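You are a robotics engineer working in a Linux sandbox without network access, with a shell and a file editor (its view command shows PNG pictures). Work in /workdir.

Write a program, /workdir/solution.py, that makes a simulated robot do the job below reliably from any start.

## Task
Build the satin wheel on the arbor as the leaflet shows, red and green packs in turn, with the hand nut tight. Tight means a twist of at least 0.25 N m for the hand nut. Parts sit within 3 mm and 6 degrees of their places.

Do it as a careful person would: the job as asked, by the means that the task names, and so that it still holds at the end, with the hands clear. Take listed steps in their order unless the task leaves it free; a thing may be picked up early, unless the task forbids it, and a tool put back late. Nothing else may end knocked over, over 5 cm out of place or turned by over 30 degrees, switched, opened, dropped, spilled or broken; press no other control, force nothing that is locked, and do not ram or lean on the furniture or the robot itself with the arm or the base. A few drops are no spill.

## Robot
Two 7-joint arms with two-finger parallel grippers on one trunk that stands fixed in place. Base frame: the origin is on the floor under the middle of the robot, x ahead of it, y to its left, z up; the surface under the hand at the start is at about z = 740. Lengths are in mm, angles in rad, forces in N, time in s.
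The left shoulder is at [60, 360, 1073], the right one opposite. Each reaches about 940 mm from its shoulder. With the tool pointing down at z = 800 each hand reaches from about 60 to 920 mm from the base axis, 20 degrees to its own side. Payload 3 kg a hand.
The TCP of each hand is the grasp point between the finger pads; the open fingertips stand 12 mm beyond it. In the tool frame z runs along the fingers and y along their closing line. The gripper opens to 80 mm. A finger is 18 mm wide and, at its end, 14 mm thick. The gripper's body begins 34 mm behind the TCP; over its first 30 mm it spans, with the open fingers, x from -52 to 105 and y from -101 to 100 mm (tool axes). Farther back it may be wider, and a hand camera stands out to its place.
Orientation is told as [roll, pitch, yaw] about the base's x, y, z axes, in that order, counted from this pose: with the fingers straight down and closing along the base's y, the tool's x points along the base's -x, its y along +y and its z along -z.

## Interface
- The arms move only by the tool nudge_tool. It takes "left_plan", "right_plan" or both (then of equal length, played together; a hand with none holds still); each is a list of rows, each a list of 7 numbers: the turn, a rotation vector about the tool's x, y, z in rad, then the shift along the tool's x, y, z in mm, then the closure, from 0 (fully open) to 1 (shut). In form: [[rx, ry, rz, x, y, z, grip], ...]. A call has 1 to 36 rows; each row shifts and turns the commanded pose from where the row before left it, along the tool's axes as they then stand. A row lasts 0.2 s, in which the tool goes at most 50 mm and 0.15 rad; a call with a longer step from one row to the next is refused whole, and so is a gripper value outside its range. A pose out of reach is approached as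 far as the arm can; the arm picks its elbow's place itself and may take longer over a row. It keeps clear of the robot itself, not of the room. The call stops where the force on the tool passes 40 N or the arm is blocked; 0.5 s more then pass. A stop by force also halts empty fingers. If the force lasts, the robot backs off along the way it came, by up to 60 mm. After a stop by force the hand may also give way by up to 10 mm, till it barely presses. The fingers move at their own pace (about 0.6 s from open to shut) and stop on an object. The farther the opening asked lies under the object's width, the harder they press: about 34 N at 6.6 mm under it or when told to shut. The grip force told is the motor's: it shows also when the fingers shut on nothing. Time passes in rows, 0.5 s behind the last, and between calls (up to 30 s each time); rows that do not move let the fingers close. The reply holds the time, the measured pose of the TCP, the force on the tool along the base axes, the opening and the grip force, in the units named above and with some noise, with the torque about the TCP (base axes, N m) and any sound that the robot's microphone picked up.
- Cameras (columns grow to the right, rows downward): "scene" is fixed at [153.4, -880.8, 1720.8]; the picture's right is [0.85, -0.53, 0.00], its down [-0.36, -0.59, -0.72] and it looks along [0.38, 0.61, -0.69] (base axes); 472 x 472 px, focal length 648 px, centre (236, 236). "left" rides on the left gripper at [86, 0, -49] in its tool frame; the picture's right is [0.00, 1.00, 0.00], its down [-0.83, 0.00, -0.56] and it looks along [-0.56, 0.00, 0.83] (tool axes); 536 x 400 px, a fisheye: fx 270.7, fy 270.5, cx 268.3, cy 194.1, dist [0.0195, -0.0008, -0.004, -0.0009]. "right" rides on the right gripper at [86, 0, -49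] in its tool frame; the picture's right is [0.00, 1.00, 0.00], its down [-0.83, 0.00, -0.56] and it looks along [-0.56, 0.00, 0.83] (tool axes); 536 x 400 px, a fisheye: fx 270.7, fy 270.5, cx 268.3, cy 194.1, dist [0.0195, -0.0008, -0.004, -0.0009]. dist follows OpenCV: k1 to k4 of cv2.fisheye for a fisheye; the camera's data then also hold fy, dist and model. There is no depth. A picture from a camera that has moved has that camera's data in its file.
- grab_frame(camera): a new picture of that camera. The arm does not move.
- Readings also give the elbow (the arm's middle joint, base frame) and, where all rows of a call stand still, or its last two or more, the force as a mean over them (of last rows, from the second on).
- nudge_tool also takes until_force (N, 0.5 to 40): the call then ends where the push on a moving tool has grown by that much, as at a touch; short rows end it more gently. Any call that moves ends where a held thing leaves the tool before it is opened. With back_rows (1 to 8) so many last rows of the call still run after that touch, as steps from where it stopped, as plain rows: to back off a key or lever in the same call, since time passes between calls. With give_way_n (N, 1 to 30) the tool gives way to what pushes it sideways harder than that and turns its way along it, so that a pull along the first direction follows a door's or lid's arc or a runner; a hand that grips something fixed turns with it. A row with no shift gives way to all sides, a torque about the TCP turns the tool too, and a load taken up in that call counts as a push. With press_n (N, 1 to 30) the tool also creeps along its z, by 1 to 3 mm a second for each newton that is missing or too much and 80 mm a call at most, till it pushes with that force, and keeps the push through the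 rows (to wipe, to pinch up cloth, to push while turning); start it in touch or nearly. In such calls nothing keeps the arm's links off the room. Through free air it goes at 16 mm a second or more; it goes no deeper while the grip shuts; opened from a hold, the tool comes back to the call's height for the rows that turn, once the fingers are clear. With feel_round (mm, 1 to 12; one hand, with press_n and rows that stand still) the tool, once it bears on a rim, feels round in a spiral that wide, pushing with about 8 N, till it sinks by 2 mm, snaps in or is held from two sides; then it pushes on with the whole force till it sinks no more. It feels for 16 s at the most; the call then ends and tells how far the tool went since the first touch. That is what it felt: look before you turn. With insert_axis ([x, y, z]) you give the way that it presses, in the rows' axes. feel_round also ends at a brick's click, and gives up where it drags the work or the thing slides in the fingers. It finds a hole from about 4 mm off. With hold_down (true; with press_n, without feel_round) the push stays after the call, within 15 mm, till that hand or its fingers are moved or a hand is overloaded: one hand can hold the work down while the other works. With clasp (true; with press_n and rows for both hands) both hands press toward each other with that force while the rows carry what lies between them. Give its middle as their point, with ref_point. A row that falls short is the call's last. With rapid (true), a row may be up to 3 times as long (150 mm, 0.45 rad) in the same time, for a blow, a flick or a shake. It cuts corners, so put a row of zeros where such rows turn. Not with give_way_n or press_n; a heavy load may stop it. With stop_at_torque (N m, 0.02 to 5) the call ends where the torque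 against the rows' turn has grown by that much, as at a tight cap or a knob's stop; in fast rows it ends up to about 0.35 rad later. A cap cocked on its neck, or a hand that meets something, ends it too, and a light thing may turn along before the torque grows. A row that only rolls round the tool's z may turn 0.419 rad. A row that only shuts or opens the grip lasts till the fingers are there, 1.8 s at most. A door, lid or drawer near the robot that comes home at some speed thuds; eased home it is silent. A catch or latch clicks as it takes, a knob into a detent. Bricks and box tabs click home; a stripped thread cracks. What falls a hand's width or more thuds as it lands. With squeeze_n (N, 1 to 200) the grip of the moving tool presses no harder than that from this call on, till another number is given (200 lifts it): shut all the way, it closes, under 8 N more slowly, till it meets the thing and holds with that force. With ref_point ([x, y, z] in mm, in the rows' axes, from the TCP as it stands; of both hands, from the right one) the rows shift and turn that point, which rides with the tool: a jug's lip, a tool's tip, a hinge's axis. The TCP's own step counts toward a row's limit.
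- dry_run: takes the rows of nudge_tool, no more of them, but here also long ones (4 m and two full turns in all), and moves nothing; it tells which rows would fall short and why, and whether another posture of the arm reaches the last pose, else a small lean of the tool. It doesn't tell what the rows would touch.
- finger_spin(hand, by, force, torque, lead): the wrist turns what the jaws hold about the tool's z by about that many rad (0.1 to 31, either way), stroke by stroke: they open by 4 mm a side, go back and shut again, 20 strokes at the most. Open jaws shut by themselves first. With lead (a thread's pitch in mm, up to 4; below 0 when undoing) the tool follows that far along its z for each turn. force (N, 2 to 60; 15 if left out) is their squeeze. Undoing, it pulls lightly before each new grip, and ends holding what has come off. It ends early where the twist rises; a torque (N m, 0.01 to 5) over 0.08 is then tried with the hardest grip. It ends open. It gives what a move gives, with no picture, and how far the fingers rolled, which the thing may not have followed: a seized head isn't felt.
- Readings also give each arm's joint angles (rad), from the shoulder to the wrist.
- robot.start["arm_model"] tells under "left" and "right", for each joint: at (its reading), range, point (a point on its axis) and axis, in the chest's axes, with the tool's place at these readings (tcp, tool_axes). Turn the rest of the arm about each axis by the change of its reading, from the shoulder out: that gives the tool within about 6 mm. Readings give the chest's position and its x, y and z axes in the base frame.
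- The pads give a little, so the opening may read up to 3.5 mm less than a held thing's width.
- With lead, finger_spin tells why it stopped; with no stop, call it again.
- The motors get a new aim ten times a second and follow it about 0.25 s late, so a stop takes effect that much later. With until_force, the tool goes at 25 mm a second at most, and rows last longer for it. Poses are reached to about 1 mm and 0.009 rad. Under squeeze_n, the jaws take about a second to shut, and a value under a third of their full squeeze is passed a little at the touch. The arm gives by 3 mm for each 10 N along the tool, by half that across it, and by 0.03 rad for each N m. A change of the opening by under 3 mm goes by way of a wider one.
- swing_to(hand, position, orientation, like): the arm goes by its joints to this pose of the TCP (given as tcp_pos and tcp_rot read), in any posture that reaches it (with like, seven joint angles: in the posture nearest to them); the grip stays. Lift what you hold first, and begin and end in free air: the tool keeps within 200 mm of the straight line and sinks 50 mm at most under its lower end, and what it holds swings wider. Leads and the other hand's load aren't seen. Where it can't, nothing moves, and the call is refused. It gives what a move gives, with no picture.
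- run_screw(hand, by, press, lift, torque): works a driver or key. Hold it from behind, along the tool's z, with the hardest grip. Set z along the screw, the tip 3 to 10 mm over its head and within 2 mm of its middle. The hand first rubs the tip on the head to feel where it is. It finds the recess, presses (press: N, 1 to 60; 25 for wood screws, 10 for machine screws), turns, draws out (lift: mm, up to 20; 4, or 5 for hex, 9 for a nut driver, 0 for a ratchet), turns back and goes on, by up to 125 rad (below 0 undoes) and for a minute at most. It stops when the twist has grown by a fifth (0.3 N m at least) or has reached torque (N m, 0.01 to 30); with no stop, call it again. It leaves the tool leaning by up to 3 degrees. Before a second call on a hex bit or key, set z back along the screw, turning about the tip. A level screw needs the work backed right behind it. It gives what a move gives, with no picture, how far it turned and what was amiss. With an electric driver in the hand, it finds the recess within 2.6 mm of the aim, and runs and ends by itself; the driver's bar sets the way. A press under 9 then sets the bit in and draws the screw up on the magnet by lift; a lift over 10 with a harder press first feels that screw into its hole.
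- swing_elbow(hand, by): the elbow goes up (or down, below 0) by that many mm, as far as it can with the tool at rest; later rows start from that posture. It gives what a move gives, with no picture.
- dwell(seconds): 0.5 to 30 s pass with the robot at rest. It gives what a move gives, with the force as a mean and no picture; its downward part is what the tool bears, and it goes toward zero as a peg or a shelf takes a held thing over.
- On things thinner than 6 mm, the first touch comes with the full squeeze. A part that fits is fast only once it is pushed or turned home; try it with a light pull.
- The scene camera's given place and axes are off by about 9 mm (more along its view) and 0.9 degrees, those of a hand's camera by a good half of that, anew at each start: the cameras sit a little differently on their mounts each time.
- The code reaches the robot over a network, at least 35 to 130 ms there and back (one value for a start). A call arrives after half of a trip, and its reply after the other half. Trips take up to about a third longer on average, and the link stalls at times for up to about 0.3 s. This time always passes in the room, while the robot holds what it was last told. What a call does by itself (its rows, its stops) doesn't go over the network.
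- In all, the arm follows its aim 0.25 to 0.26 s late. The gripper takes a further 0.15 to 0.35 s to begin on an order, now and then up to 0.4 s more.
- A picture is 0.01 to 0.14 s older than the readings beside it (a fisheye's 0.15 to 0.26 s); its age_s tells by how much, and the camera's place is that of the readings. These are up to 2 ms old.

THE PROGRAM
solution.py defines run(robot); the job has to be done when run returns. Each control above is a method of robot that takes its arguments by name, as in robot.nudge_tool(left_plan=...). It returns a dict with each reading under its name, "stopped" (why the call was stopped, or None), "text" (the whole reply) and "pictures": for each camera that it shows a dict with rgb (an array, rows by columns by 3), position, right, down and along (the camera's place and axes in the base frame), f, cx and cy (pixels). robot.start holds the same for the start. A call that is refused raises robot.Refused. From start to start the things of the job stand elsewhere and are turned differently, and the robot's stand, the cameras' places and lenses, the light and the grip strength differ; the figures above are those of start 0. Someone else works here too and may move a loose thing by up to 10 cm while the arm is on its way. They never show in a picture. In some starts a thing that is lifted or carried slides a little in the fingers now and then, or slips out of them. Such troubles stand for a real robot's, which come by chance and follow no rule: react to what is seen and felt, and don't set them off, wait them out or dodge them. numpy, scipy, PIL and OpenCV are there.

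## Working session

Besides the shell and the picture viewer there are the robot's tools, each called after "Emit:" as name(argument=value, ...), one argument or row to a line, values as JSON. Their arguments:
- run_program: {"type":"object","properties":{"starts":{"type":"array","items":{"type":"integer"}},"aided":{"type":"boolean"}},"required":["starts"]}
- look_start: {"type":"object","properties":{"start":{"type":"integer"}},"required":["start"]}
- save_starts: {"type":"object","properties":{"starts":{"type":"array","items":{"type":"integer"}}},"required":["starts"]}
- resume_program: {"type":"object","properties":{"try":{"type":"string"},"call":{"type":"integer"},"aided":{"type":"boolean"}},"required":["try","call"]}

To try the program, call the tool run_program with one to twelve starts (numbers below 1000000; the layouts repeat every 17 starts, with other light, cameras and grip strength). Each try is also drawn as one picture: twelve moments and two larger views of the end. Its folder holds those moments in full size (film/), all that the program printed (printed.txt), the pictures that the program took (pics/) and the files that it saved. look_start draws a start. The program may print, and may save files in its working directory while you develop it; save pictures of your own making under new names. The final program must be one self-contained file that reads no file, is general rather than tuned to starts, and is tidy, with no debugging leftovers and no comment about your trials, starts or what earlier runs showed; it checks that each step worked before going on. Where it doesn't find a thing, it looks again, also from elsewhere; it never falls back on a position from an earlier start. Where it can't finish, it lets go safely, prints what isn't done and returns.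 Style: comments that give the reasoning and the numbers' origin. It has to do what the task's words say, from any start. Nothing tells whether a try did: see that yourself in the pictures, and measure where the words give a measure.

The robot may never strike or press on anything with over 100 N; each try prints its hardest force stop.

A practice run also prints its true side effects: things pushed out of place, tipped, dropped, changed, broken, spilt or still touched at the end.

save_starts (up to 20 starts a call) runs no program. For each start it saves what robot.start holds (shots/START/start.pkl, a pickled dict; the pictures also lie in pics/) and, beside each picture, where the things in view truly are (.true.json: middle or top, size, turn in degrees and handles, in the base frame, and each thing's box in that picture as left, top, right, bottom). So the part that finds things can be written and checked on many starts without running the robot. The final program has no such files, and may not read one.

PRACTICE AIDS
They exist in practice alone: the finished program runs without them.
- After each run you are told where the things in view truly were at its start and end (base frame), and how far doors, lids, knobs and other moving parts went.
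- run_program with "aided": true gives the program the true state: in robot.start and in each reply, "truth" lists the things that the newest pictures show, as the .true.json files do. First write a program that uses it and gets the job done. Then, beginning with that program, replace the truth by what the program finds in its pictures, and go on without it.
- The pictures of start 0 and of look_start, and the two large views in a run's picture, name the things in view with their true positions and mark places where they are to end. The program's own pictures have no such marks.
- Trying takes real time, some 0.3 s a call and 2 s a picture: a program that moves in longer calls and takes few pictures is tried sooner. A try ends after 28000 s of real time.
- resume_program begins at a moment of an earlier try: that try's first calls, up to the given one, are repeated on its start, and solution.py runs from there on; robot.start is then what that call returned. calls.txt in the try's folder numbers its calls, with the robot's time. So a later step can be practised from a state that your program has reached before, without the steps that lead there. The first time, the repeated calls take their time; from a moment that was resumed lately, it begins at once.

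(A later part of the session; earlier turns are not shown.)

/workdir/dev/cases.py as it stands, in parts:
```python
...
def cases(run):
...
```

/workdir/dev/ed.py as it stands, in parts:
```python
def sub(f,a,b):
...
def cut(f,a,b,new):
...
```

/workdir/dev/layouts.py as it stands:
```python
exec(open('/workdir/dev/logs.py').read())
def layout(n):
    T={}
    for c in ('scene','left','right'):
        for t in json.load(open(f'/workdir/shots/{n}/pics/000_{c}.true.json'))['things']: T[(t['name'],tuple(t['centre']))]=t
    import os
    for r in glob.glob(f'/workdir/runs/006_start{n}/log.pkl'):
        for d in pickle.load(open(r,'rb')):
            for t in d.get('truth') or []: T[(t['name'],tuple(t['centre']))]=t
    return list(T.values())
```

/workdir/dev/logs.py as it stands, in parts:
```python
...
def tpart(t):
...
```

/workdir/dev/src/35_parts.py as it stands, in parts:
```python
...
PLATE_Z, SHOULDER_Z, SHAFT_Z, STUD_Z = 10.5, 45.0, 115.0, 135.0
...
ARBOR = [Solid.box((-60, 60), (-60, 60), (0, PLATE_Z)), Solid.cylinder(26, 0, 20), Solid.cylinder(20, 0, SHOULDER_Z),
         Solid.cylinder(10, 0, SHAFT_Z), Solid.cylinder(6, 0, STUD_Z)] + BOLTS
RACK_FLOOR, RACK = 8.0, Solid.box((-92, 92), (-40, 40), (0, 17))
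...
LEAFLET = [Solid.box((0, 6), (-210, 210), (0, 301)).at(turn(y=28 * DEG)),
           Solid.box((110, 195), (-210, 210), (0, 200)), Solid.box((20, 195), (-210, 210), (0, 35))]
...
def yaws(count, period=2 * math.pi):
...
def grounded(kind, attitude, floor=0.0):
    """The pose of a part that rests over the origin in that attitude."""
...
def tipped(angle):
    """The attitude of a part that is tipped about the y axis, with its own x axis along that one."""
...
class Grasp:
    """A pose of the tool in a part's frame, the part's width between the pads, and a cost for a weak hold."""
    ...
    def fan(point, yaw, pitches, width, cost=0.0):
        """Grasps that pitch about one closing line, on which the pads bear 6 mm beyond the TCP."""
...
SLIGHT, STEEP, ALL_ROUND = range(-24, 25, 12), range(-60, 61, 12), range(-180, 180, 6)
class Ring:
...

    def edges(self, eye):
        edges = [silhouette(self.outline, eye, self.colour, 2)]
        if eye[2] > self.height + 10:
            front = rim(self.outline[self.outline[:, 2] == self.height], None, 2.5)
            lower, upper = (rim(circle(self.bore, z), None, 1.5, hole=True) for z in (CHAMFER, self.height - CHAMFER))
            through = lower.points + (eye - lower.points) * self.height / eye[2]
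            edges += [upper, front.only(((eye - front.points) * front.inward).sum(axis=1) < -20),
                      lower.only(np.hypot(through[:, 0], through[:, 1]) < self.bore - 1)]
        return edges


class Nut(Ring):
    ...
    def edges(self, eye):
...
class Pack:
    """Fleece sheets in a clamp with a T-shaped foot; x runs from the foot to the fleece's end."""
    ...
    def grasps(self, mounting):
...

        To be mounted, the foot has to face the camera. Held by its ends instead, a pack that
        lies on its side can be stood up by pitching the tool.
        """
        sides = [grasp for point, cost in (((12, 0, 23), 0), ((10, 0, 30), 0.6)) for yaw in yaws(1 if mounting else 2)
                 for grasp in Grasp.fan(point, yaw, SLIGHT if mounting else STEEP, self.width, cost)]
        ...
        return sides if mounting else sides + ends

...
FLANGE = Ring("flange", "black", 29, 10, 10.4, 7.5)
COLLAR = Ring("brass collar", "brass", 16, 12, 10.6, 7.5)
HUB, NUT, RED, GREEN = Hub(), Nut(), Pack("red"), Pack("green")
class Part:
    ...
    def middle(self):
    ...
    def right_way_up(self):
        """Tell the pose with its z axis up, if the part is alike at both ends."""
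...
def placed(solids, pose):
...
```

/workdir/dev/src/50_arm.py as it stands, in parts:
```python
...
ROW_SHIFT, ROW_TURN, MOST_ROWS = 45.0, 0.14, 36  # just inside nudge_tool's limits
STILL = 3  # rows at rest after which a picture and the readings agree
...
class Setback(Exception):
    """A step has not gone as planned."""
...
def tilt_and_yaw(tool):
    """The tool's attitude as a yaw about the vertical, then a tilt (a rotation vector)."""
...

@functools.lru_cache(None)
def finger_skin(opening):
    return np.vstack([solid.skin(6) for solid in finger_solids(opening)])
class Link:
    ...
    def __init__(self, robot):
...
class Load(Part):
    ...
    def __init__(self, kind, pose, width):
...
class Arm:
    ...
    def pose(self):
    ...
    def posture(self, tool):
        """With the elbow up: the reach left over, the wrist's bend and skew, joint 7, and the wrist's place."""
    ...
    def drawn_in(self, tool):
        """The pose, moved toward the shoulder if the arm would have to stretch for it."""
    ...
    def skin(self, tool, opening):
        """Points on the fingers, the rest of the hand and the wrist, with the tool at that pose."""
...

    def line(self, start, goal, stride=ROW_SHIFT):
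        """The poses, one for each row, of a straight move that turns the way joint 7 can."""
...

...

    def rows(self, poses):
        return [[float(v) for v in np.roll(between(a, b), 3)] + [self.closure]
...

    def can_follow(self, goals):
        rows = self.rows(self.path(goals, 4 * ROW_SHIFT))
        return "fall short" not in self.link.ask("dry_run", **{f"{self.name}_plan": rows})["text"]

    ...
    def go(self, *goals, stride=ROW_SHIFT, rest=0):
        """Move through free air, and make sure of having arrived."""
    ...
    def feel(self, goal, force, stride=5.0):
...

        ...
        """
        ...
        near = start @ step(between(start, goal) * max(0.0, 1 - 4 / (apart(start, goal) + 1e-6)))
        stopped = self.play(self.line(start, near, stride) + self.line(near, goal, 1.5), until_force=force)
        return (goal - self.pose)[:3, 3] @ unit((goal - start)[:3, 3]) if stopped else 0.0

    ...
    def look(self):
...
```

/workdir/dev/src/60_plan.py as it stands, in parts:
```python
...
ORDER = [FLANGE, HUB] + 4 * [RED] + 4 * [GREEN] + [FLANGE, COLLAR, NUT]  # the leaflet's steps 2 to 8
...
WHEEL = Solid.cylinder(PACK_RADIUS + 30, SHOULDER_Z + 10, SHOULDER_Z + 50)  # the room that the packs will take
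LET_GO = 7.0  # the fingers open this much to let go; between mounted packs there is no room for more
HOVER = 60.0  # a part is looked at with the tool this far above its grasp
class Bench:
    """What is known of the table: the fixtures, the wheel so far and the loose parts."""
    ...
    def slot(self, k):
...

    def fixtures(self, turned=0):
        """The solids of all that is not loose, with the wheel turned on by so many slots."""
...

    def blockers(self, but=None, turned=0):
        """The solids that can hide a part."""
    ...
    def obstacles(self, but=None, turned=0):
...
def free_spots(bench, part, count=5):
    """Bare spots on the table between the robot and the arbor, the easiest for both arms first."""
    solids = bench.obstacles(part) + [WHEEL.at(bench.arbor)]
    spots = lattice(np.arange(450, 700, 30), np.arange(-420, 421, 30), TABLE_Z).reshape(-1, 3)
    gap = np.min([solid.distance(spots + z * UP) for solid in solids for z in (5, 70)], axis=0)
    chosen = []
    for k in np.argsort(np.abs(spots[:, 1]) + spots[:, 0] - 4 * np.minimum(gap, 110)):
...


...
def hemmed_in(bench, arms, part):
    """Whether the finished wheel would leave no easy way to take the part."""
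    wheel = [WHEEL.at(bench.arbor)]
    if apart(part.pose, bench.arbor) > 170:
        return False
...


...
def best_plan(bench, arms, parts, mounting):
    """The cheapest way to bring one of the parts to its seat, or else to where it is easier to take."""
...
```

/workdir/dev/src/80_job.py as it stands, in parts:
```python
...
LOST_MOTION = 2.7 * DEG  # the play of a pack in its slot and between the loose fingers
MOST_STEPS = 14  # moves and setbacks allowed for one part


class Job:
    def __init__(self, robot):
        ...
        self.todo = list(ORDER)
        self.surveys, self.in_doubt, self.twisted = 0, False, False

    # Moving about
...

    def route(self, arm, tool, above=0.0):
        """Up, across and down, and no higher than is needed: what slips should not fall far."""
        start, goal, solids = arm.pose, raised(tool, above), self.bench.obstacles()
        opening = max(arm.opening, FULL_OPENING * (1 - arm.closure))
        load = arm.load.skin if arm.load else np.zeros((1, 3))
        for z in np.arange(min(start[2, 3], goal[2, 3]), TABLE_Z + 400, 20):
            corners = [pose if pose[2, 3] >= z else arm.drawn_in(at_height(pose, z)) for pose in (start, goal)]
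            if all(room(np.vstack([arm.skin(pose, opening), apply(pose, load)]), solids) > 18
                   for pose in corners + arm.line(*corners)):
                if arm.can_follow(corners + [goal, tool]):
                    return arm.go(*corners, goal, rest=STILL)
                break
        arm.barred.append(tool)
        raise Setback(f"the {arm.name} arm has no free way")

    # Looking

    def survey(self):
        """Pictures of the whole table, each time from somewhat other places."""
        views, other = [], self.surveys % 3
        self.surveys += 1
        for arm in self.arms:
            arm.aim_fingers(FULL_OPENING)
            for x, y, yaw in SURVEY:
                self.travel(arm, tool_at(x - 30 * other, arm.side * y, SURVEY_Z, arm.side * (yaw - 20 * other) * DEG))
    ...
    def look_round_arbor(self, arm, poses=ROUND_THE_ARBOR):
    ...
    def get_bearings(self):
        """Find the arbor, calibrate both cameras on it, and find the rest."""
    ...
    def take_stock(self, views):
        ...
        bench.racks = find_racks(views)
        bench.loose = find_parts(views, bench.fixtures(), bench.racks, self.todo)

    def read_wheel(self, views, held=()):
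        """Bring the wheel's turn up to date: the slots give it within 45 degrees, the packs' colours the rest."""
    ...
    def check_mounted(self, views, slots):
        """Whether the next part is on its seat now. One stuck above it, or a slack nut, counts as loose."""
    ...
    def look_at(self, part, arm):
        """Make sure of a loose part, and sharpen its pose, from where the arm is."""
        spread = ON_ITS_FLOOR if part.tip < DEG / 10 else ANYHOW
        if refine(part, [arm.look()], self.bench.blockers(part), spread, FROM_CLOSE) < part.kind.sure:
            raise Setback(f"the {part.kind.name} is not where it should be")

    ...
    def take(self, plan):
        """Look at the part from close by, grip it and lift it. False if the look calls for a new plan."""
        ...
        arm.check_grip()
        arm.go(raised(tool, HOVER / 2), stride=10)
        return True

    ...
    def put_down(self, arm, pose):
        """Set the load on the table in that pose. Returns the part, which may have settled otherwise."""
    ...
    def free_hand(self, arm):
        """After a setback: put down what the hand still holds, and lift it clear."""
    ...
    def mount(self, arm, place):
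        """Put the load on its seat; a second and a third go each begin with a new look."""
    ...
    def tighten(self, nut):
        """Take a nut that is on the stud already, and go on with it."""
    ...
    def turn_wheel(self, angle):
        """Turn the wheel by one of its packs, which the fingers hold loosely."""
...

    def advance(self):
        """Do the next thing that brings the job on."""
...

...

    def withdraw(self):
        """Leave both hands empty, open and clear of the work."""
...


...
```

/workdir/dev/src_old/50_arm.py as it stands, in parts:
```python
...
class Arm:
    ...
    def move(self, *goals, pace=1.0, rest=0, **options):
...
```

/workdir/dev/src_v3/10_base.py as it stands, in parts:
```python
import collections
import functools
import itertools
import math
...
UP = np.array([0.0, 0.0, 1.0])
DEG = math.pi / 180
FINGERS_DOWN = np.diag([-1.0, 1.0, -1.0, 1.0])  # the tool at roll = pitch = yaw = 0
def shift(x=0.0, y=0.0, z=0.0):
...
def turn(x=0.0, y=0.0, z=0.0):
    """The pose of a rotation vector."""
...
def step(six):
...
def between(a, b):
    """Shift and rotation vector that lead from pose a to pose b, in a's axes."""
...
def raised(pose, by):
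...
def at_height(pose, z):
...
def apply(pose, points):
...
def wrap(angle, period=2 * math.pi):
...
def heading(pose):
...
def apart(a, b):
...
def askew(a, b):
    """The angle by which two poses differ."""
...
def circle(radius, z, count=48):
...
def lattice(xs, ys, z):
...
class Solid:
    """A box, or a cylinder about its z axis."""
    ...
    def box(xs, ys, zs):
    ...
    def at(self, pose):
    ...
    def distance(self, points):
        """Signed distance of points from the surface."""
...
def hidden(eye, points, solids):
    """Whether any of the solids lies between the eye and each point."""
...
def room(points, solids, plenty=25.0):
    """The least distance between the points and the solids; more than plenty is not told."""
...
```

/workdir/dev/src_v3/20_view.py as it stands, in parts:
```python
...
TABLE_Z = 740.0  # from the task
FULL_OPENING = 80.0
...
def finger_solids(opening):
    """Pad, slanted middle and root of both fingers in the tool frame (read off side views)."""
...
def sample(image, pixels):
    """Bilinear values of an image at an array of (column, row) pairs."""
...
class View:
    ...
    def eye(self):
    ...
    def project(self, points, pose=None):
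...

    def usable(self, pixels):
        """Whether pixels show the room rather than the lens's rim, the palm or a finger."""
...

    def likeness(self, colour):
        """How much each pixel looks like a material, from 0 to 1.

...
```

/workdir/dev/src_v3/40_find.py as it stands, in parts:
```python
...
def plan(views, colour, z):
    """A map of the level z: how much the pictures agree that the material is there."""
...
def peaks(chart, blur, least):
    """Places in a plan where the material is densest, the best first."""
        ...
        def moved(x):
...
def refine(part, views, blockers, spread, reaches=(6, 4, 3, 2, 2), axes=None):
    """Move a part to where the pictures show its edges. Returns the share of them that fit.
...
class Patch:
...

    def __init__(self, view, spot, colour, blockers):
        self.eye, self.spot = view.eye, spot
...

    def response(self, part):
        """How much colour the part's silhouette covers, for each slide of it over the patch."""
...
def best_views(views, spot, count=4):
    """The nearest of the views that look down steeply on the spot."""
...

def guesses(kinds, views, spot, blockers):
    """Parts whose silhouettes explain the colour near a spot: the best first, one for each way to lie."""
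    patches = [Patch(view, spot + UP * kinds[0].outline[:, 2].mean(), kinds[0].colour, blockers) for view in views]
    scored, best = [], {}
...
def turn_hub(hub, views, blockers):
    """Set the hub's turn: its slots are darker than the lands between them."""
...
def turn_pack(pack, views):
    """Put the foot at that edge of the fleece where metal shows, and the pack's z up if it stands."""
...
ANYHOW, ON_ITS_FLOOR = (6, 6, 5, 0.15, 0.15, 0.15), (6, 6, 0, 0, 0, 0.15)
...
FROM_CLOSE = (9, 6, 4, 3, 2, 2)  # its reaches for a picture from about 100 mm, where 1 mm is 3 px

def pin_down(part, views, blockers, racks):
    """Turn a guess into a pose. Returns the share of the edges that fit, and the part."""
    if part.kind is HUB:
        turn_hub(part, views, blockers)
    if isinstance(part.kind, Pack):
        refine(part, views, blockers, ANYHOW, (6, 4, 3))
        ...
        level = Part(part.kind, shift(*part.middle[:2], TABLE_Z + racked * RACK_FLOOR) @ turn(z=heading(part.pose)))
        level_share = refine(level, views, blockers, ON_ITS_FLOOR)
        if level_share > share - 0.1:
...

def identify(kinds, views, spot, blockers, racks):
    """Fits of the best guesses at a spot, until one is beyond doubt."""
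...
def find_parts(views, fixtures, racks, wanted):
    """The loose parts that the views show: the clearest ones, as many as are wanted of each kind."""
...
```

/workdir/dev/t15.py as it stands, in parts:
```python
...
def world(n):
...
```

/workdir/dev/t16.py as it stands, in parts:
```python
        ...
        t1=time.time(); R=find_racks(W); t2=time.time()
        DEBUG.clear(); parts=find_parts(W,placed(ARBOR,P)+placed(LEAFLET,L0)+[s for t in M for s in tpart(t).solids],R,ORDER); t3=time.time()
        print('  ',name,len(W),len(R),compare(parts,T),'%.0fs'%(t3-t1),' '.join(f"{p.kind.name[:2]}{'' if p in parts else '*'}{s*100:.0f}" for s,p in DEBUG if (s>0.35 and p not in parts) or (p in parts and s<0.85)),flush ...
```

View /tmp/p.png

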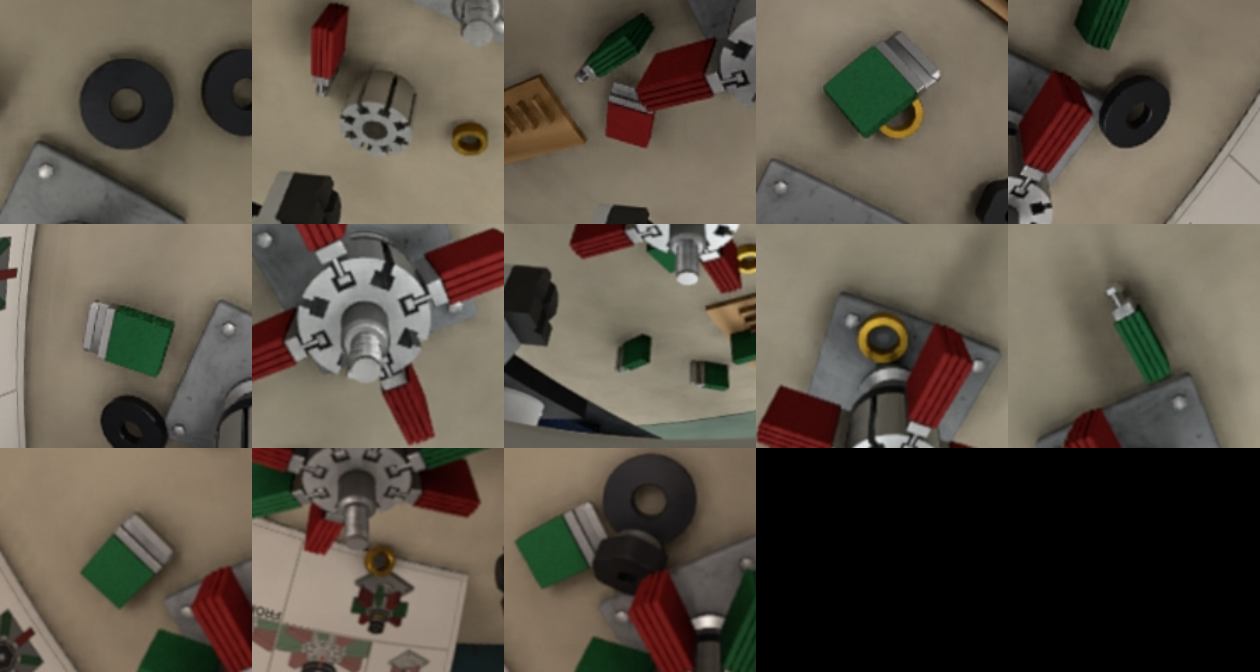

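```bash
cd /workdir && cat > dev/t24.py <<'EOF'
# can parts beside the wheel be taken?
__name__='x'; exec(open('/workdir/dev/t15.py').read())
def scene(i):
    rng=np.random.default_rng(i); n=int(rng.integers(17)); b,arms=world(n)
    b.rings=[Part(FLANGE,b.next_seat)]; b.rings.append(Part(HUB,b.next_seat)); b.hub=b.rings[-1]
    j=int(rng.integers(11)); kind=ORDER[2+j]
    for k in list(rng.permutation([0,2,4,6]))[:j]: b.packs[int(k)]=RED
    for k in list(rng.permutation([1,3,5,7]))[:max(0,j-4)]: b.packs[int(k)]=GREEN
    for k in ORDER[10:2+j]: b.rings.append(Part(k,b.next_seat))
    b.loose=[]
    while True:
        r=rng.uniform(85,135); a=rng.uniform(-math.pi,math.pi)
        att=tipped(90*DEG) if isinstance(kind,Pack) and rng.random()<0.75 else tipped(math.pi) if kind is NUT and rng.random()<0.5 else np.eye(4)
        p=Part(kind,b.arbor@shift(r*math.cos(a),r*math.sin(a))@turn(z=rng.uniform(0,6.28))@grounded(kind,att))
        if room(p.skin,b.obstacles())>0: break
    b.loose=[p]; return n,b,arms,p,r,a
if sys.argv[0].endswith('t24.py'):
    res=[]
    for i in range(int(sys.argv[1]),int(sys.argv[2])):
        n,b,arms,p,r,a=scene(i); P=best_plan(b,arms,[p],True) or best_plan(b,arms,[p],False)
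        res.append((abs(a)>2.1,1.05<abs(a)<=2.1,abs(a)<=1.05,r>110,P is not None))
    res=np.array(res)
    for k,nm in enumerate(('near','side','far')): print(nm,[(int((res[:,k]&(res[:,3]==o)&res[:,4]).sum()),int((res[:,k]&(res[:,3]==o)).sum())) for o in (0,1)])
EOF
time python3 dev/t24.py 0 150
```

```text
near [(12, 18), (36, 42)]
side [(13, 22), (27, 30)]
far [(2, 10), (9, 28)]
real	2m42.171s
user	2m41.066s
sys	0m1.132s
```

```bash
cd /workdir && cat > dev/t25.py <<'EOF'
exec(open('dev/cases.py').read())
ims=[]
for run in sys.argv[1:]:
    for kind,W,b,t in cases(run)[0]:
        if t is None or t['centre'][2]<700 or np.hypot(*(t['centre'][:2]-b.arbor[:2,3]))>250: continue
        t0=time.time(); parts=find_parts(W,b.fixtures(),b.racks,[kind]*4 if kind is not NUT else [NUT,FLANGE,FLANGE])
        parts=[p for p in parts if p.kind is kind and np.linalg.norm(p.middle-t['centre'])<30]
        print(run,kind.name,t['centre'],t['tilt'],[((p.middle-t['centre']).round(1).tolist(),round(p.tip/DEG)) for p in parts],'%.0fs'%(time.time()-t0),flush=True)
EOF
(python3 dev/t25.py 016_start0 016_start9 >/tmp/a.txt 2>&1 & python3 dev/t25.py 016_start6 016_start7 > /tmp/b.txt 2>&1; wait; cat /tmp/a.txt /tmp/b.txt)
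```

```text
016_start0 flange [648.0, 87.0, 745.0] 180 [([-0.6, 0.1, -0.0], 0)] 2s
016_start0 hub [512.0, -19.0, 760.0] 0 [([-0.2, -0.2, -0.0], 0)] 1s
016_start9 red pack [665.0, 130.0, 748.0] 90 [([0.4, -0.2, -0.4], 89)] 2s
016_start9 green pack [742.0, -157.0, 757.0] 60 [([0.3, -0.8, 0.3], 59)] 1s
016_start9 flange [799.0, 44.0, 752.0] 165 [([0.3, 0.2, -0.4], 15)] 1s
016_start9 green pack [828.0, -28.0, 748.0] 90 [([0.6, 0.1, 0.1], 89)] 2s
016_start6 brass collar [647.0, 124.0, 758.0] 0 [] 0s
016_start6 green pack [711.0, 183.0, 760.0] 180 [([0.0, 0.7, -0.5], 0)] 2s
016_start7 green pack [736.0, -16.0, 748.0] 90 [([0.2, -0.7, -1.2], 87)] 5s
016_start7 brass collar [849.0, 176.0, 756.0] 123 [([2.8, -0.3, -4.3], 3)] 1s
016_start7 hand nut [687.0, 0.0, 759.0] 38 [] 2s
```

```bash
cd /workdir && cat > /tmp/t.py <<'EOF'
exec(open('dev/cases.py').read())
for run,i in (('016_start6',2),('016_start7',1),('016_start7',2)):
    kind,W,b,t=cases(run)[0][i]; fx=b.fixtures(); c=np.array(t['centre']); print(run,kind.name,c,t['tilt'],t['yaw'])
    for spot in peaks(plan(W,kind.colour,TABLE_Z+kind.outline[:,2].mean()),8 if kind is COLLAR else 13,0.1):
        if np.linalg.norm(spot[:2]-c[:2])>45: continue
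        vs=best_views(W,spot+20*UP); print(' spot',spot,round(min(s.distance(spot+20*UP) for s in fx),1),[v.n for v in vs],[int(hidden(v.eye,c[None],fx)[0]) for v in vs],[int(hidden(v.eye,c[None],fx)[0]) for v in W])
        for g in guesses((kind,),vs,spot,fx)[:4]:
            s0=(g.middle-c).round(),round(g.tip/DEG); s,p=pin_down(g,vs,fx,b.racks); print('   ',s0,'->',round(s,2),(p.middle-c).round(1),round(p.tip/DEG))
    print(' max',cv2.GaussianBlur(plan(W,kind.colour,TABLE_Z+kind.outline[:,2].mean()),(0,0),8/3)[int((c[0]-300)/3),int((c[1]+700)/3)])
EOF
python3 /tmp/t.py
```

```text
016_start6 brass collar [647. 124. 758.] 0 -114.0
 spot [642. 128. 740.] 9.5 [383, 389, 392, 386] [0, 1, 1, 1] [1, 0, 0, 0, 1, 1, 1]
    (array([ 1., -2., -4.]), 0) -> 0.88 [  0.8  -4.8 -12. ] 0
    (array([  1.,  -6., -12.]), 0) -> 0.88 [  0.9  -4.7 -12. ] 0
    (array([-0., -5., -2.]), 90) -> 0.25 [ 1.3 -5.  -7.7] 74
 max 0.16074283
016_start7 brass collar [849. 176. 756.] 123 143.0
 spot [846. 179. 740.] 14.9 [332, 329] [0, 0] [0, 0, 0, 0, 0, 0, 0]
    (array([  6.,  -2., -10.]), 0) -> 0.81 [ 3.3 -0.4 -4.9] 2
    (array([ 3.,  0., -2.]), 0) -> 0.83 [ 2.8 -0.3 -4.3] 3
    (array([-2.,  0.,  0.]), 90) -> 0.8 [ 1.2 -0.  -1.3] 61
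 spot [867. 176. 740.] -2.3 [332, 329] [0, 0] [0, 0, 0, 0, 0, 0, 0]
    (array([  8.,  -2., -10.]), 0) -> 0.84 [ 2.6 -0.3 -4. ] 4
    (array([ 2.,  0., -2.]), 0) -> 0.83 [ 2.9 -0.3 -4.3] 3
    (array([0., 0., 0.]), 90) -> 0.77 [ 1.3 -0.1 -1.4] 61
 max 0.4978267
016_start7 hand nut [687.   0. 759.] 38 -62.0
 spot [678. -13. 740.] 34.4 [366, 384, 381, 369] [0, 0, 1, 1] [0, 1, 1, 1, 1, 1, 0]
    (array([-14., -14.,   2.]), 0) -> 0.15 [-11.4 -13.    6.9] 9
    (array([-21., -19.,  -6.]), 0) -> 0.17 [-23.9 -20.4  -6. ] 0
    (array([ -8., -12.,   1.]), 59) -> 0.15 [-5.2 -9.8  3.9] 46
    (array([ -6., -12.,   3.]), 90) -> 0.14 [-6.4 -9.1  5.1] 93
 max 0.5719439
```

```bash
cd /workdir && cat > /tmp/e.py <<'EOF'
exec(open('/workdir/dev/ed.py').read())
sub('10_base.py','import collections\n','import collections\nimport copy\n')
# ---- masks
cut('20_view.py','    def usable(self, pixels):','    def likeness(','''    def blank_out(self, mask, clouds):
        """A copy of the mask that is 0 over each cloud of points, and for 2 px round it."""
        mask = mask.copy()
        for cloud in clouds:
            outline = cv2.convexHull(self.project(cloud).round().astype(np.int32))
            cv2.fillConvexPoly(mask, outline, 0)
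            cv2.polylines(mask, [outline], True, 0, 4)
        return mask

    @functools.cached_property
    def mask(self):
        """1 where the picture shows the room rather than the lens's rim, the palm or a finger."""
        mask = np.zeros(self.rgb.shape[:2], np.float32)
        cv2.circle(mask, tuple(int(c) for c in self.camera.centre), int(1.03 * self.camera.focal[0]), 1, -1)
        mask[:4] = mask[-4:] = mask[:, :4] = mask[:, -4:] = 0
        palm = [Solid.box((-21, 21), (y, y + 25), (-60, -34)) for y in range(-100, 100, 25)]
        return self.blank_out(mask, [apply(self.tool, solid.skin(12)) for solid in finger_solids(self.opening) + palm])

    def without(self, clouds):
        other = copy.copy(self)
        other.mask = self.blank_out(self.mask, clouds)
        return other

    def usable(self, pixels):
        return sample(self.mask, pixels) > 0.99

''')
cut('40_find.py','    def __init__(self, view, spot, colour, blockers):','    def response(','''    def __init__(self, view, spot, colour):
        self.eye, self.spot = view.eye, spot
        axis = np.arange(-self.SIZE - self.SLIDE, self.SIZE + self.SLIDE + 1) * self.STEP
        pixels = view.project(spot + lattice(axis, axis, 0))
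        # Missing colour counts for less than present colour, as a pack's foot can hide half of its fleece.
        self.evidence = ((sample(view.likeness(colour), pixels) - 0.33) * view.usable(pixels)).astype(np.float32)

''')
sub('40_find.py','def guesses(kinds, views, spot, blockers):','def guesses(kinds, views, spot):')
sub('40_find.py','kinds[0].colour, blockers) for view in views]','kinds[0].colour) for view in views]')
sub('40_find.py','def pin_down(part, views, blockers, racks):','def pin_down(part, views, bench):')
cut('40_find.py','''    if part.kind is HUB:
        turn_hub(part, views, blockers)
    if isinstance''','''        level_share = refine''','''    blockers = bench.fixtures()
    if part.kind is HUB:
        turn_hub(part, views, blockers)
    if isinstance(part.kind, Pack):
        refine(part, views, blockers, ANYHOW, (6, 4, 3))
        turn_pack(part, views)
    share = refine(part, views, blockers, ANYHOW)
    if part.right_way_up().tip < 8 * DEG:
        # Level, it most likely stands on what is under it; knowing that sharpens the rest.
        level = Part(part.kind, shift(*part.middle[:2], bench.floor_under(part.middle)) @ turn(z=heading(part.pose)))
''')
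cut('40_find.py','def identify(',None,'''def identify(kinds, views, spot, bench):
    """Fits of the best guesses at a spot, until one is beyond doubt."""
    views, fits = best_views(views, spot + 10 * UP), []
    for part in guesses(kinds, views, spot)[:3] if views else []:
        fits.append(pin_down(part, views, bench))
        if fits[-1][0] > 0.9:
            break
    return fits


def find_parts(views, bench, wanted):
    """The loose parts that the views show: the clearest ones, as many as are wanted of each kind."""
    found, solids, wanted = [], bench.fixtures(), list(wanted)
    # A fixture hides what is behind it and lends its colour to what is before it; the low plate lends only grey.
    tall = [solid.skin(20) for solid in solids if solid.middle[2] > TABLE_Z + 8]
    views = [view.without(tall) for view in views]
    for kinds, blur, least in (((RED,), 5, 0.3), ((GREEN,), 5, 0.3), ((COLLAR,), 8, 0.2),
                               ((FLANGE, NUT), 13, 0.22), ((HUB,), 13, 0.35)):
        if not set(kinds) & set(wanted):
            continue
        if HUB in kinds:
            views = [view.without([ARBOR[0].at(bench.arbor).skin(20)]) for view in views]
        for spot in peaks(plan(views, kinds[0].colour, TABLE_Z + kinds[0].outline[:, 2].mean()), blur, least):
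            known = solids + [solid for share, part in found if share > 0.8 for solid in part.solids]
            if abs(spot[1]) < 600 and room(spot[None] + 20 * UP, known) > 3:
                found += identify(kinds, views, spot, bench)
    parts = []
    for share, part in sorted(found, key=lambda item: -item[0]):
        # What would stand inside another thing is a picture on the leaflet, or a part seen twice.
        alone = room(part.skin, solids) > -3 and room(part.middle[None], solids) > 0
        if part.kind in wanted and share > part.kind.sure and alone:
            wanted.remove(part.kind)
            parts.append(part)
            solids += part.solids
    return parts


''')
sub('60_plan.py','''    def fixtures(self, turned=0):''','''    def floor_under(self, point):
        """The height of the table, a rack or the arbor's plate there."""
        floors = [(RACK.at(pose), RACK_FLOOR) for pose in self.racks] + [(ARBOR[0].at(self.arbor), PLATE_Z)]
        return TABLE_Z + sum(z for solid, z in floors if solid.distance(np.r_[point[:2], TABLE_Z + 1]) < 0)

    def fixtures(self, turned=0):''')
sub('80_job.py','find_parts(views, bench.fixtures(), bench.racks, self.todo)','find_parts(views, bench, self.todo)')
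# ---- grasps
cut('35_parts.py','''        sides = [grasp for point, cost''','''    def edges(self, eye):
        # Seen''','''        holds = [((12, 0, 23), np.eye(4), self.width, 0), ((10, 0, 30), np.eye(4), self.width, 0.6)]
        if mounting:
            return [grasp for point, way, *rest in holds for grasp in Grasp.fan(point, way, SLIGHT, *rest)]
        holds += [((10, 0, 19.5), turn(x=90 * DEG), self.height, 1.8)]
        holds += [((0, 0, z), turn(z=90 * DEG), self.length, cost) for z, cost in ((19.5, 1.8), (10, 2.4), (29, 2.4))]
        return [grasp for point, way, *rest in holds for flip in yaws(2)
                for grasp in Grasp.fan(point, way @ flip, ALL_ROUND, *rest)]

''')
sub('35_parts.py','''lies on its side can be stood up by pitching the tool.
''','''lies on its side can be stood up by pitching the tool; held across, it can at least be moved.
''')
# ---- paths
cut('50_arm.py','    def line(self, start','    def rows(self','''    def sweep(self, goal):
        """Poses, a row apart, on the straight way to the goal; they turn the way that joint 7 can."""
        start = self.pose
        (tilt0, yaw0), (tilt1, yaw1) = tilt_and_yaw(start), tilt_and_yaw(goal)
        rolled = self.side * (self.posture(goal).roll - self.posture(start).roll)
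        swing = rolled + wrap(yaw1 - yaw0 - rolled)
        turned = abs(swing) + np.linalg.norm(tilt1 - tilt0)
        count = 1 + int(max(apart(start, goal) / (0.9 * ROW_SHIFT), turned / ROW_TURN))
        return [shift(*(start[:3, 3] + share * (goal[:3, 3] - start[:3, 3])))
                @ turn(*(tilt0 + share * (tilt1 - tilt0))) @ turn(z=yaw0 + share * swing) @ FINGERS_DOWN
                for share in np.linspace(0, 1, count + 1)]

    def path(self, goals, stride=ROW_SHIFT):
        return [pose for start, goal in zip([self.pose, *goals], goals) for pose in line(start, goal, stride)]

''')
sub('50_arm.py','''@functools.lru_cache(None)
def finger_skin''','''def line(start, goal, stride):
    """The poses, one for each row, of a short straight move."""
    count = 1 + int(max(apart(start, goal), askew(start, goal) * ROW_SHIFT / ROW_TURN) / stride)
    return [start @ step(between(start, goal) * (k + 1) / count) for k in range(count)]


@functools.lru_cache(None)
def finger_skin''')
sub('50_arm.py','''        rows = self.rows(self.path(goals, 4 * ROW_SHIFT))
''','''        rows = self.rows(goals[:-2:1 + len(goals) // 20] + goals[-2:])
''')
sub('50_arm.py','self.line(start, near, stride) + self.line(near, goal, 1.5)','line(start, near, stride) + line(near, goal, 1.5)')
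cut('80_job.py','    def route(self','    # Looking','''    def route(self, arm, tool, above=0.0):
        """Over all that is on the way, and no higher than that: what slips should not fall far."""
        goal, solids = raised(tool, above), self.bench.obstacles()
        opening = max(arm.opening, FULL_OPENING * (1 - arm.closure))
        load = arm.load.skin if arm.load else np.zeros((1, 3))

        def free_height(pose):
            points = np.vstack([arm.skin(pose, opening), apply(pose, load)])
            rise = max(0.0, TABLE_Z + TALLEST_PART + 5 - points[:, 2].min())
            while room(points + rise * UP, solids) < 18:
                rise += 10
            return pose[2, 3] + rise

        way = arm.sweep(goal)
        # Each pose is as high as its neighbours need, and the way has no dips.
        heights = ndimage.maximum_filter1d([free_height(pose) for pose in way], 3)
        heights = np.minimum(np.maximum.accumulate(heights), np.maximum.accumulate(heights[::-1])[::-1])
        way = [arm.drawn_in(at_height(pose, z)) for pose, z in zip(way, heights)] + [goal]
        if not arm.can_follow(way + [tool]):
            arm.barred.append(tool)
            raise Setback(f"the {arm.name} arm has no free way")
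        arm.go(*way, rest=STILL)

''')
sub('80_job.py','''MOST_STEPS = 14  # moves and setbacks allowed for one part
''','''TALLEST_PART = Pack.length  # loads are carried higher than that, as a part may have been moved unseen
PATIENCE = 80  # moves allowed without getting further; a setback counts as 6
''')
# ---- making room
sub('60_plan.py','''    spots = lattice(np.arange(450, 700, 30), np.arange(-420, 421, 30), TABLE_Z).reshape(-1, 3)
''','''    spots = lattice(np.arange(450, 700, 30), np.arange(-420, 421, 30), TABLE_Z).reshape(-1, 3)
    spots = spots[np.linalg.norm(spots - bench.arbor[:3, 3], axis=1) > NEAR_WHEEL + 10]
''')
sub('60_plan.py','''    solids = bench.obstacles(part) + [WHEEL.at(bench.arbor)]
''','''    solids = bench.obstacles(part)
''')
sub('60_plan.py','''apart(part.pose, bench.arbor) > 170:''','''apart(part.pose, bench.arbor) > NEAR_WHEEL:''')
sub('60_plan.py','''LET_GO = 7.0''','''NEAR_WHEEL = 170.0  # farther from the axis, the wheel is hardly in the hand's way
LET_GO = 7.0''')
sub('80_job.py','''        arm.go(raised(tool, HOVER / 2), stride=10)
''','''        arm.go(raised(tool, HUB.height + 5), stride=10)  # far enough to draw a pack out of its slot
''')
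sub('80_job.py','''        spread = ON_ITS_FLOOR if part.tip < DEG / 10 else ANYHOW
        if refine(part, [arm.look()], self.bench.blockers(part), spread, FROM_CLOSE) < part.kind.sure:
''','''        view, spread = arm.look(), ON_ITS_FLOOR if part.tip < DEG / 10 else ANYHOW
        if refine(part, [view], self.bench.blockers(part), spread, FROM_CLOSE) < part.kind.sure:
            self.close_views = [view]
''')
sub('80_job.py','''        self.surveys, self.in_doubt, self.twisted = 0, False, False
''','''        self.surveys, self.twisted = 0, False
        self.close_views = []  # of a part that was not as expected, for the next search
''')
cut('80_job.py','    def advance(self):','    def withdraw(','''    def carry_out(self, plan):
        if plan.place.wheel_turn:
            self.turn_wheel(plan.place.wheel_turn)
        elif self.take(plan):
            if plan.mounting:
                self.mount(plan.arm, plan.place)
            else:
                self.look_at(self.put_down(plan.arm, plan.place.pose), plan.arm)

    def take_off(self):
        """Undo the last step."""
        bench, kind = self.bench, ORDER[-len(self.todo) - 1]
        slots = {Part(kind, bench.slot(k)): k for k in bench.packs if bench.packs[k] is kind}
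        plan = best_plan(bench, self.arms, list(slots) or bench.rings[-1:], False)
        if plan is None and slots:
            return self.turn_wheel(math.pi / 2)
        if plan is None:
            raise Setback(f"the {kind.name} cannot be taken off again")
        if slots:
            del bench.packs[slots[plan.part]]
        else:
            bench.rings.pop()
        bench.loose.append(plan.part)
        self.todo.insert(0, kind)
        return self.carry_out(plan)

    def make_room(self, part):
        """Get at a part that no grasp reaches: move a neighbour away, or else take the wheel apart."""
        bench = self.bench
        for other in sorted(bench.loose, key=lambda other: apart(other.pose, part.pose))[1:]:
            plan = apart(other.pose, part.pose) < 120 and best_plan(bench, self.arms, [other], False)
            if plan:
                return self.carry_out(plan)
        bare = copy.copy(bench)
        bare.rings, bare.packs = [], {}
        if not (bench.rings and best_plan(bare, self.arms, [part], False)):
            raise Setback(f"there is no way to take the {part.kind.name}")
        return self.take_off()

    def advance(self):
        """Do the next thing that brings the job on."""
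        bench, kind = self.bench, self.todo[0]
        due = [part for part in bench.loose if part.kind is kind]
        if not due:
            raise Setback(f"no {kind.name} is seen")
        if kind is NUT and np.linalg.norm(due[0].middle[:2] - bench.arbor[:2, 3]) < 2:
            return self.tighten(due[0])
        # What the wheel would block is moved out before anything more goes on, unless it is due now.
        hemmed = [part for part in bench.loose if hemmed_in(bench, self.arms, part)]
        askance = wrap(bench.wheel_turn, math.pi / 2) if bench.packs else 0.0
        if kind is FLANGE and not hemmed and abs(askance) > 2 * DEG:
            return self.turn_wheel(-askance)  # on the leaflet, the red packs point to the plate's sides
        parts = hemmed or due
        plan = len(hemmed) < 2 and parts[0].kind is kind and best_plan(bench, self.arms, parts, True)
        for part in parts:
            plan = plan or best_plan(bench, self.arms, [part], False)
        return self.carry_out(plan) if plan else self.make_room(parts[0])

    def look_again(self):
        """After a setback: empty the hands, see how far the wheel has got, and find the loose parts anew."""
        bench, kind = self.bench, self.todo[0]
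        for arm in self.arms:
            self.free_hand(arm)
        views, self.close_views = self.close_views + self.survey(), []
        nearer = min(self.arms, key=lambda arm: np.linalg.norm(arm.shoulder - bench.arbor[:3, 3]))
        close = self.look_round_arbor(nearer)
        bench.loose = []
        if bench.packs:
            self.read_wheel(close)
        self.check_mounted(close, [k for k in range(kind is GREEN, 8, 2) if k not in bench.packs])
        self.take_stock(views + close)

    def build(self):
        self.get_bearings()
        fewest, patience, in_doubt = len(self.todo), PATIENCE, False
        while self.todo:
            try:
                self.look_again() if in_doubt else self.advance()
                patience, in_doubt = patience - 1, False
            except Setback as setback:
                print(f"Setback: {setback}.")
                patience, in_doubt = patience - 6, True
            if len(self.todo) < fewest:
                fewest, patience = len(self.todo), PATIENCE
            elif patience < 0:
                raise Setback(f"the {self.todo[0].name} could not be mounted")

''')
sub('80_job.py','''        bench.loose = find_parts(views, bench, self.todo)''','''        bench.loose += find_parts(views, bench, self.todo[len(bench.loose):])''')
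sub('40_find.py','''    found, solids, wanted = [], bench.fixtures(), list(wanted)
''','''    found, solids, wanted = [], bench.blockers(), list(wanted)
''')
EOF
python3 /tmp/e.py
sed -i 's/find_parts(W,b.fixtures(),b.racks,/b.loose.clear() or find_parts(W,b,/' dev/t25.py
python3 - <<'EOF'
p='/workdir/dev/t16.py'; s=open(p).read()
s=s.replace("parts=find_parts(W,placed(ARBOR,P)+placed(LEAFLET,L0)+[s for t in M for s in tpart(t).solids],R,ORDER)","b=Bench(); b.arbor,b.leaflet,b.racks,b.rings=P,L0,R,[tpart(t) for t in M]; parts=find_parts(W,b,ORDER)")
open(p,'w').write(s)
EOF
(python3 dev/t25.py 016_start0 016_start9 >/tmp/a.txt 2>&1; python3 dev/t16.py 013_start2 012_start15 >> /tmp/a.txt 2>&1) & (python3 dev/t25.py 016_start6 016_start7 > /tmp/b.txt 2>&1; python3 dev/t16.py 011_start1 013_start13 011_start12 >> /tmp/b.txt 2>&1); wait; cat /tmp/a.txt /tmp/b.txt | sed 's/hu\*[0-6][0-9] *//g; s/\(gr\|re\)\*[89][0-9] *//g' | cut -c1-300
```

```text
016_start0 flange [648.0, 87.0, 745.0] 180 [([-0.6, 0.1, -0.0], 0)] 2s
016_start0 hub [512.0, -19.0, 760.0] 0 [([-0.2, -0.2, -0.0], 0)] 2s
016_start9 red pack [665.0, 130.0, 748.0] 90 [([0.4, -0.2, -0.4], 89)] 1s
016_start9 green pack [742.0, -157.0, 757.0] 60 [([0.3, -0.8, 0.3], 59)] 2s
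016_start9 flange [799.0, 44.0, 752.0] 165 [([0.3, 0.2, -0.3], 15)] 3s
016_start9 green pack [828.0, -28.0, 748.0] 90 [([0.6, 0.1, 0.1], 89)] 3s
013_start2
   all 26 2 [] 15s 
   302 16 2 [] 12s fl*66 ha*51 
   384 16 2 [] 11s fl*45 ha*35 ha*39 
012_start15
   all 26 2 [] 18s br*85 br85 ha*41 
   344 16 2 [] 11s gr83 fl*35 fl*58 fl*74
016_start6 brass collar [647.0, 124.0, 758.0] 0 [([0.0, -0.5, -1.5], 0)] 1s
016_start6 green pack [711.0, 183.0, 760.0] 180 [([0.0, 0.7, -0.5], 0)] 2s
016_start7 green pack [736.0, -16.0, 748.0] 90 [([0.1, -0.7, -1.3], 86)] 1s
016_start7 brass collar [849.0, 176.0, 756.0] 123 [] 0s
016_start7 hand nut [687.0, 0.0, 759.0] 38 [] 2s
011_start1
   all 26 2 [] 19s gr85 fl*41 ha*45 
   217 16 2 [] 12s fl*51 fl*38 
   311 16 2 [] 13s gr82 fl*42 
013_start13
   all 26 2 [] 13s ha*70 hu*76
011_start12
   all 26 2 [] 14s ha*43 
   288 16 2 [] 9s gr83 
   347 16 2 [] 9s re83 fl*51 
```

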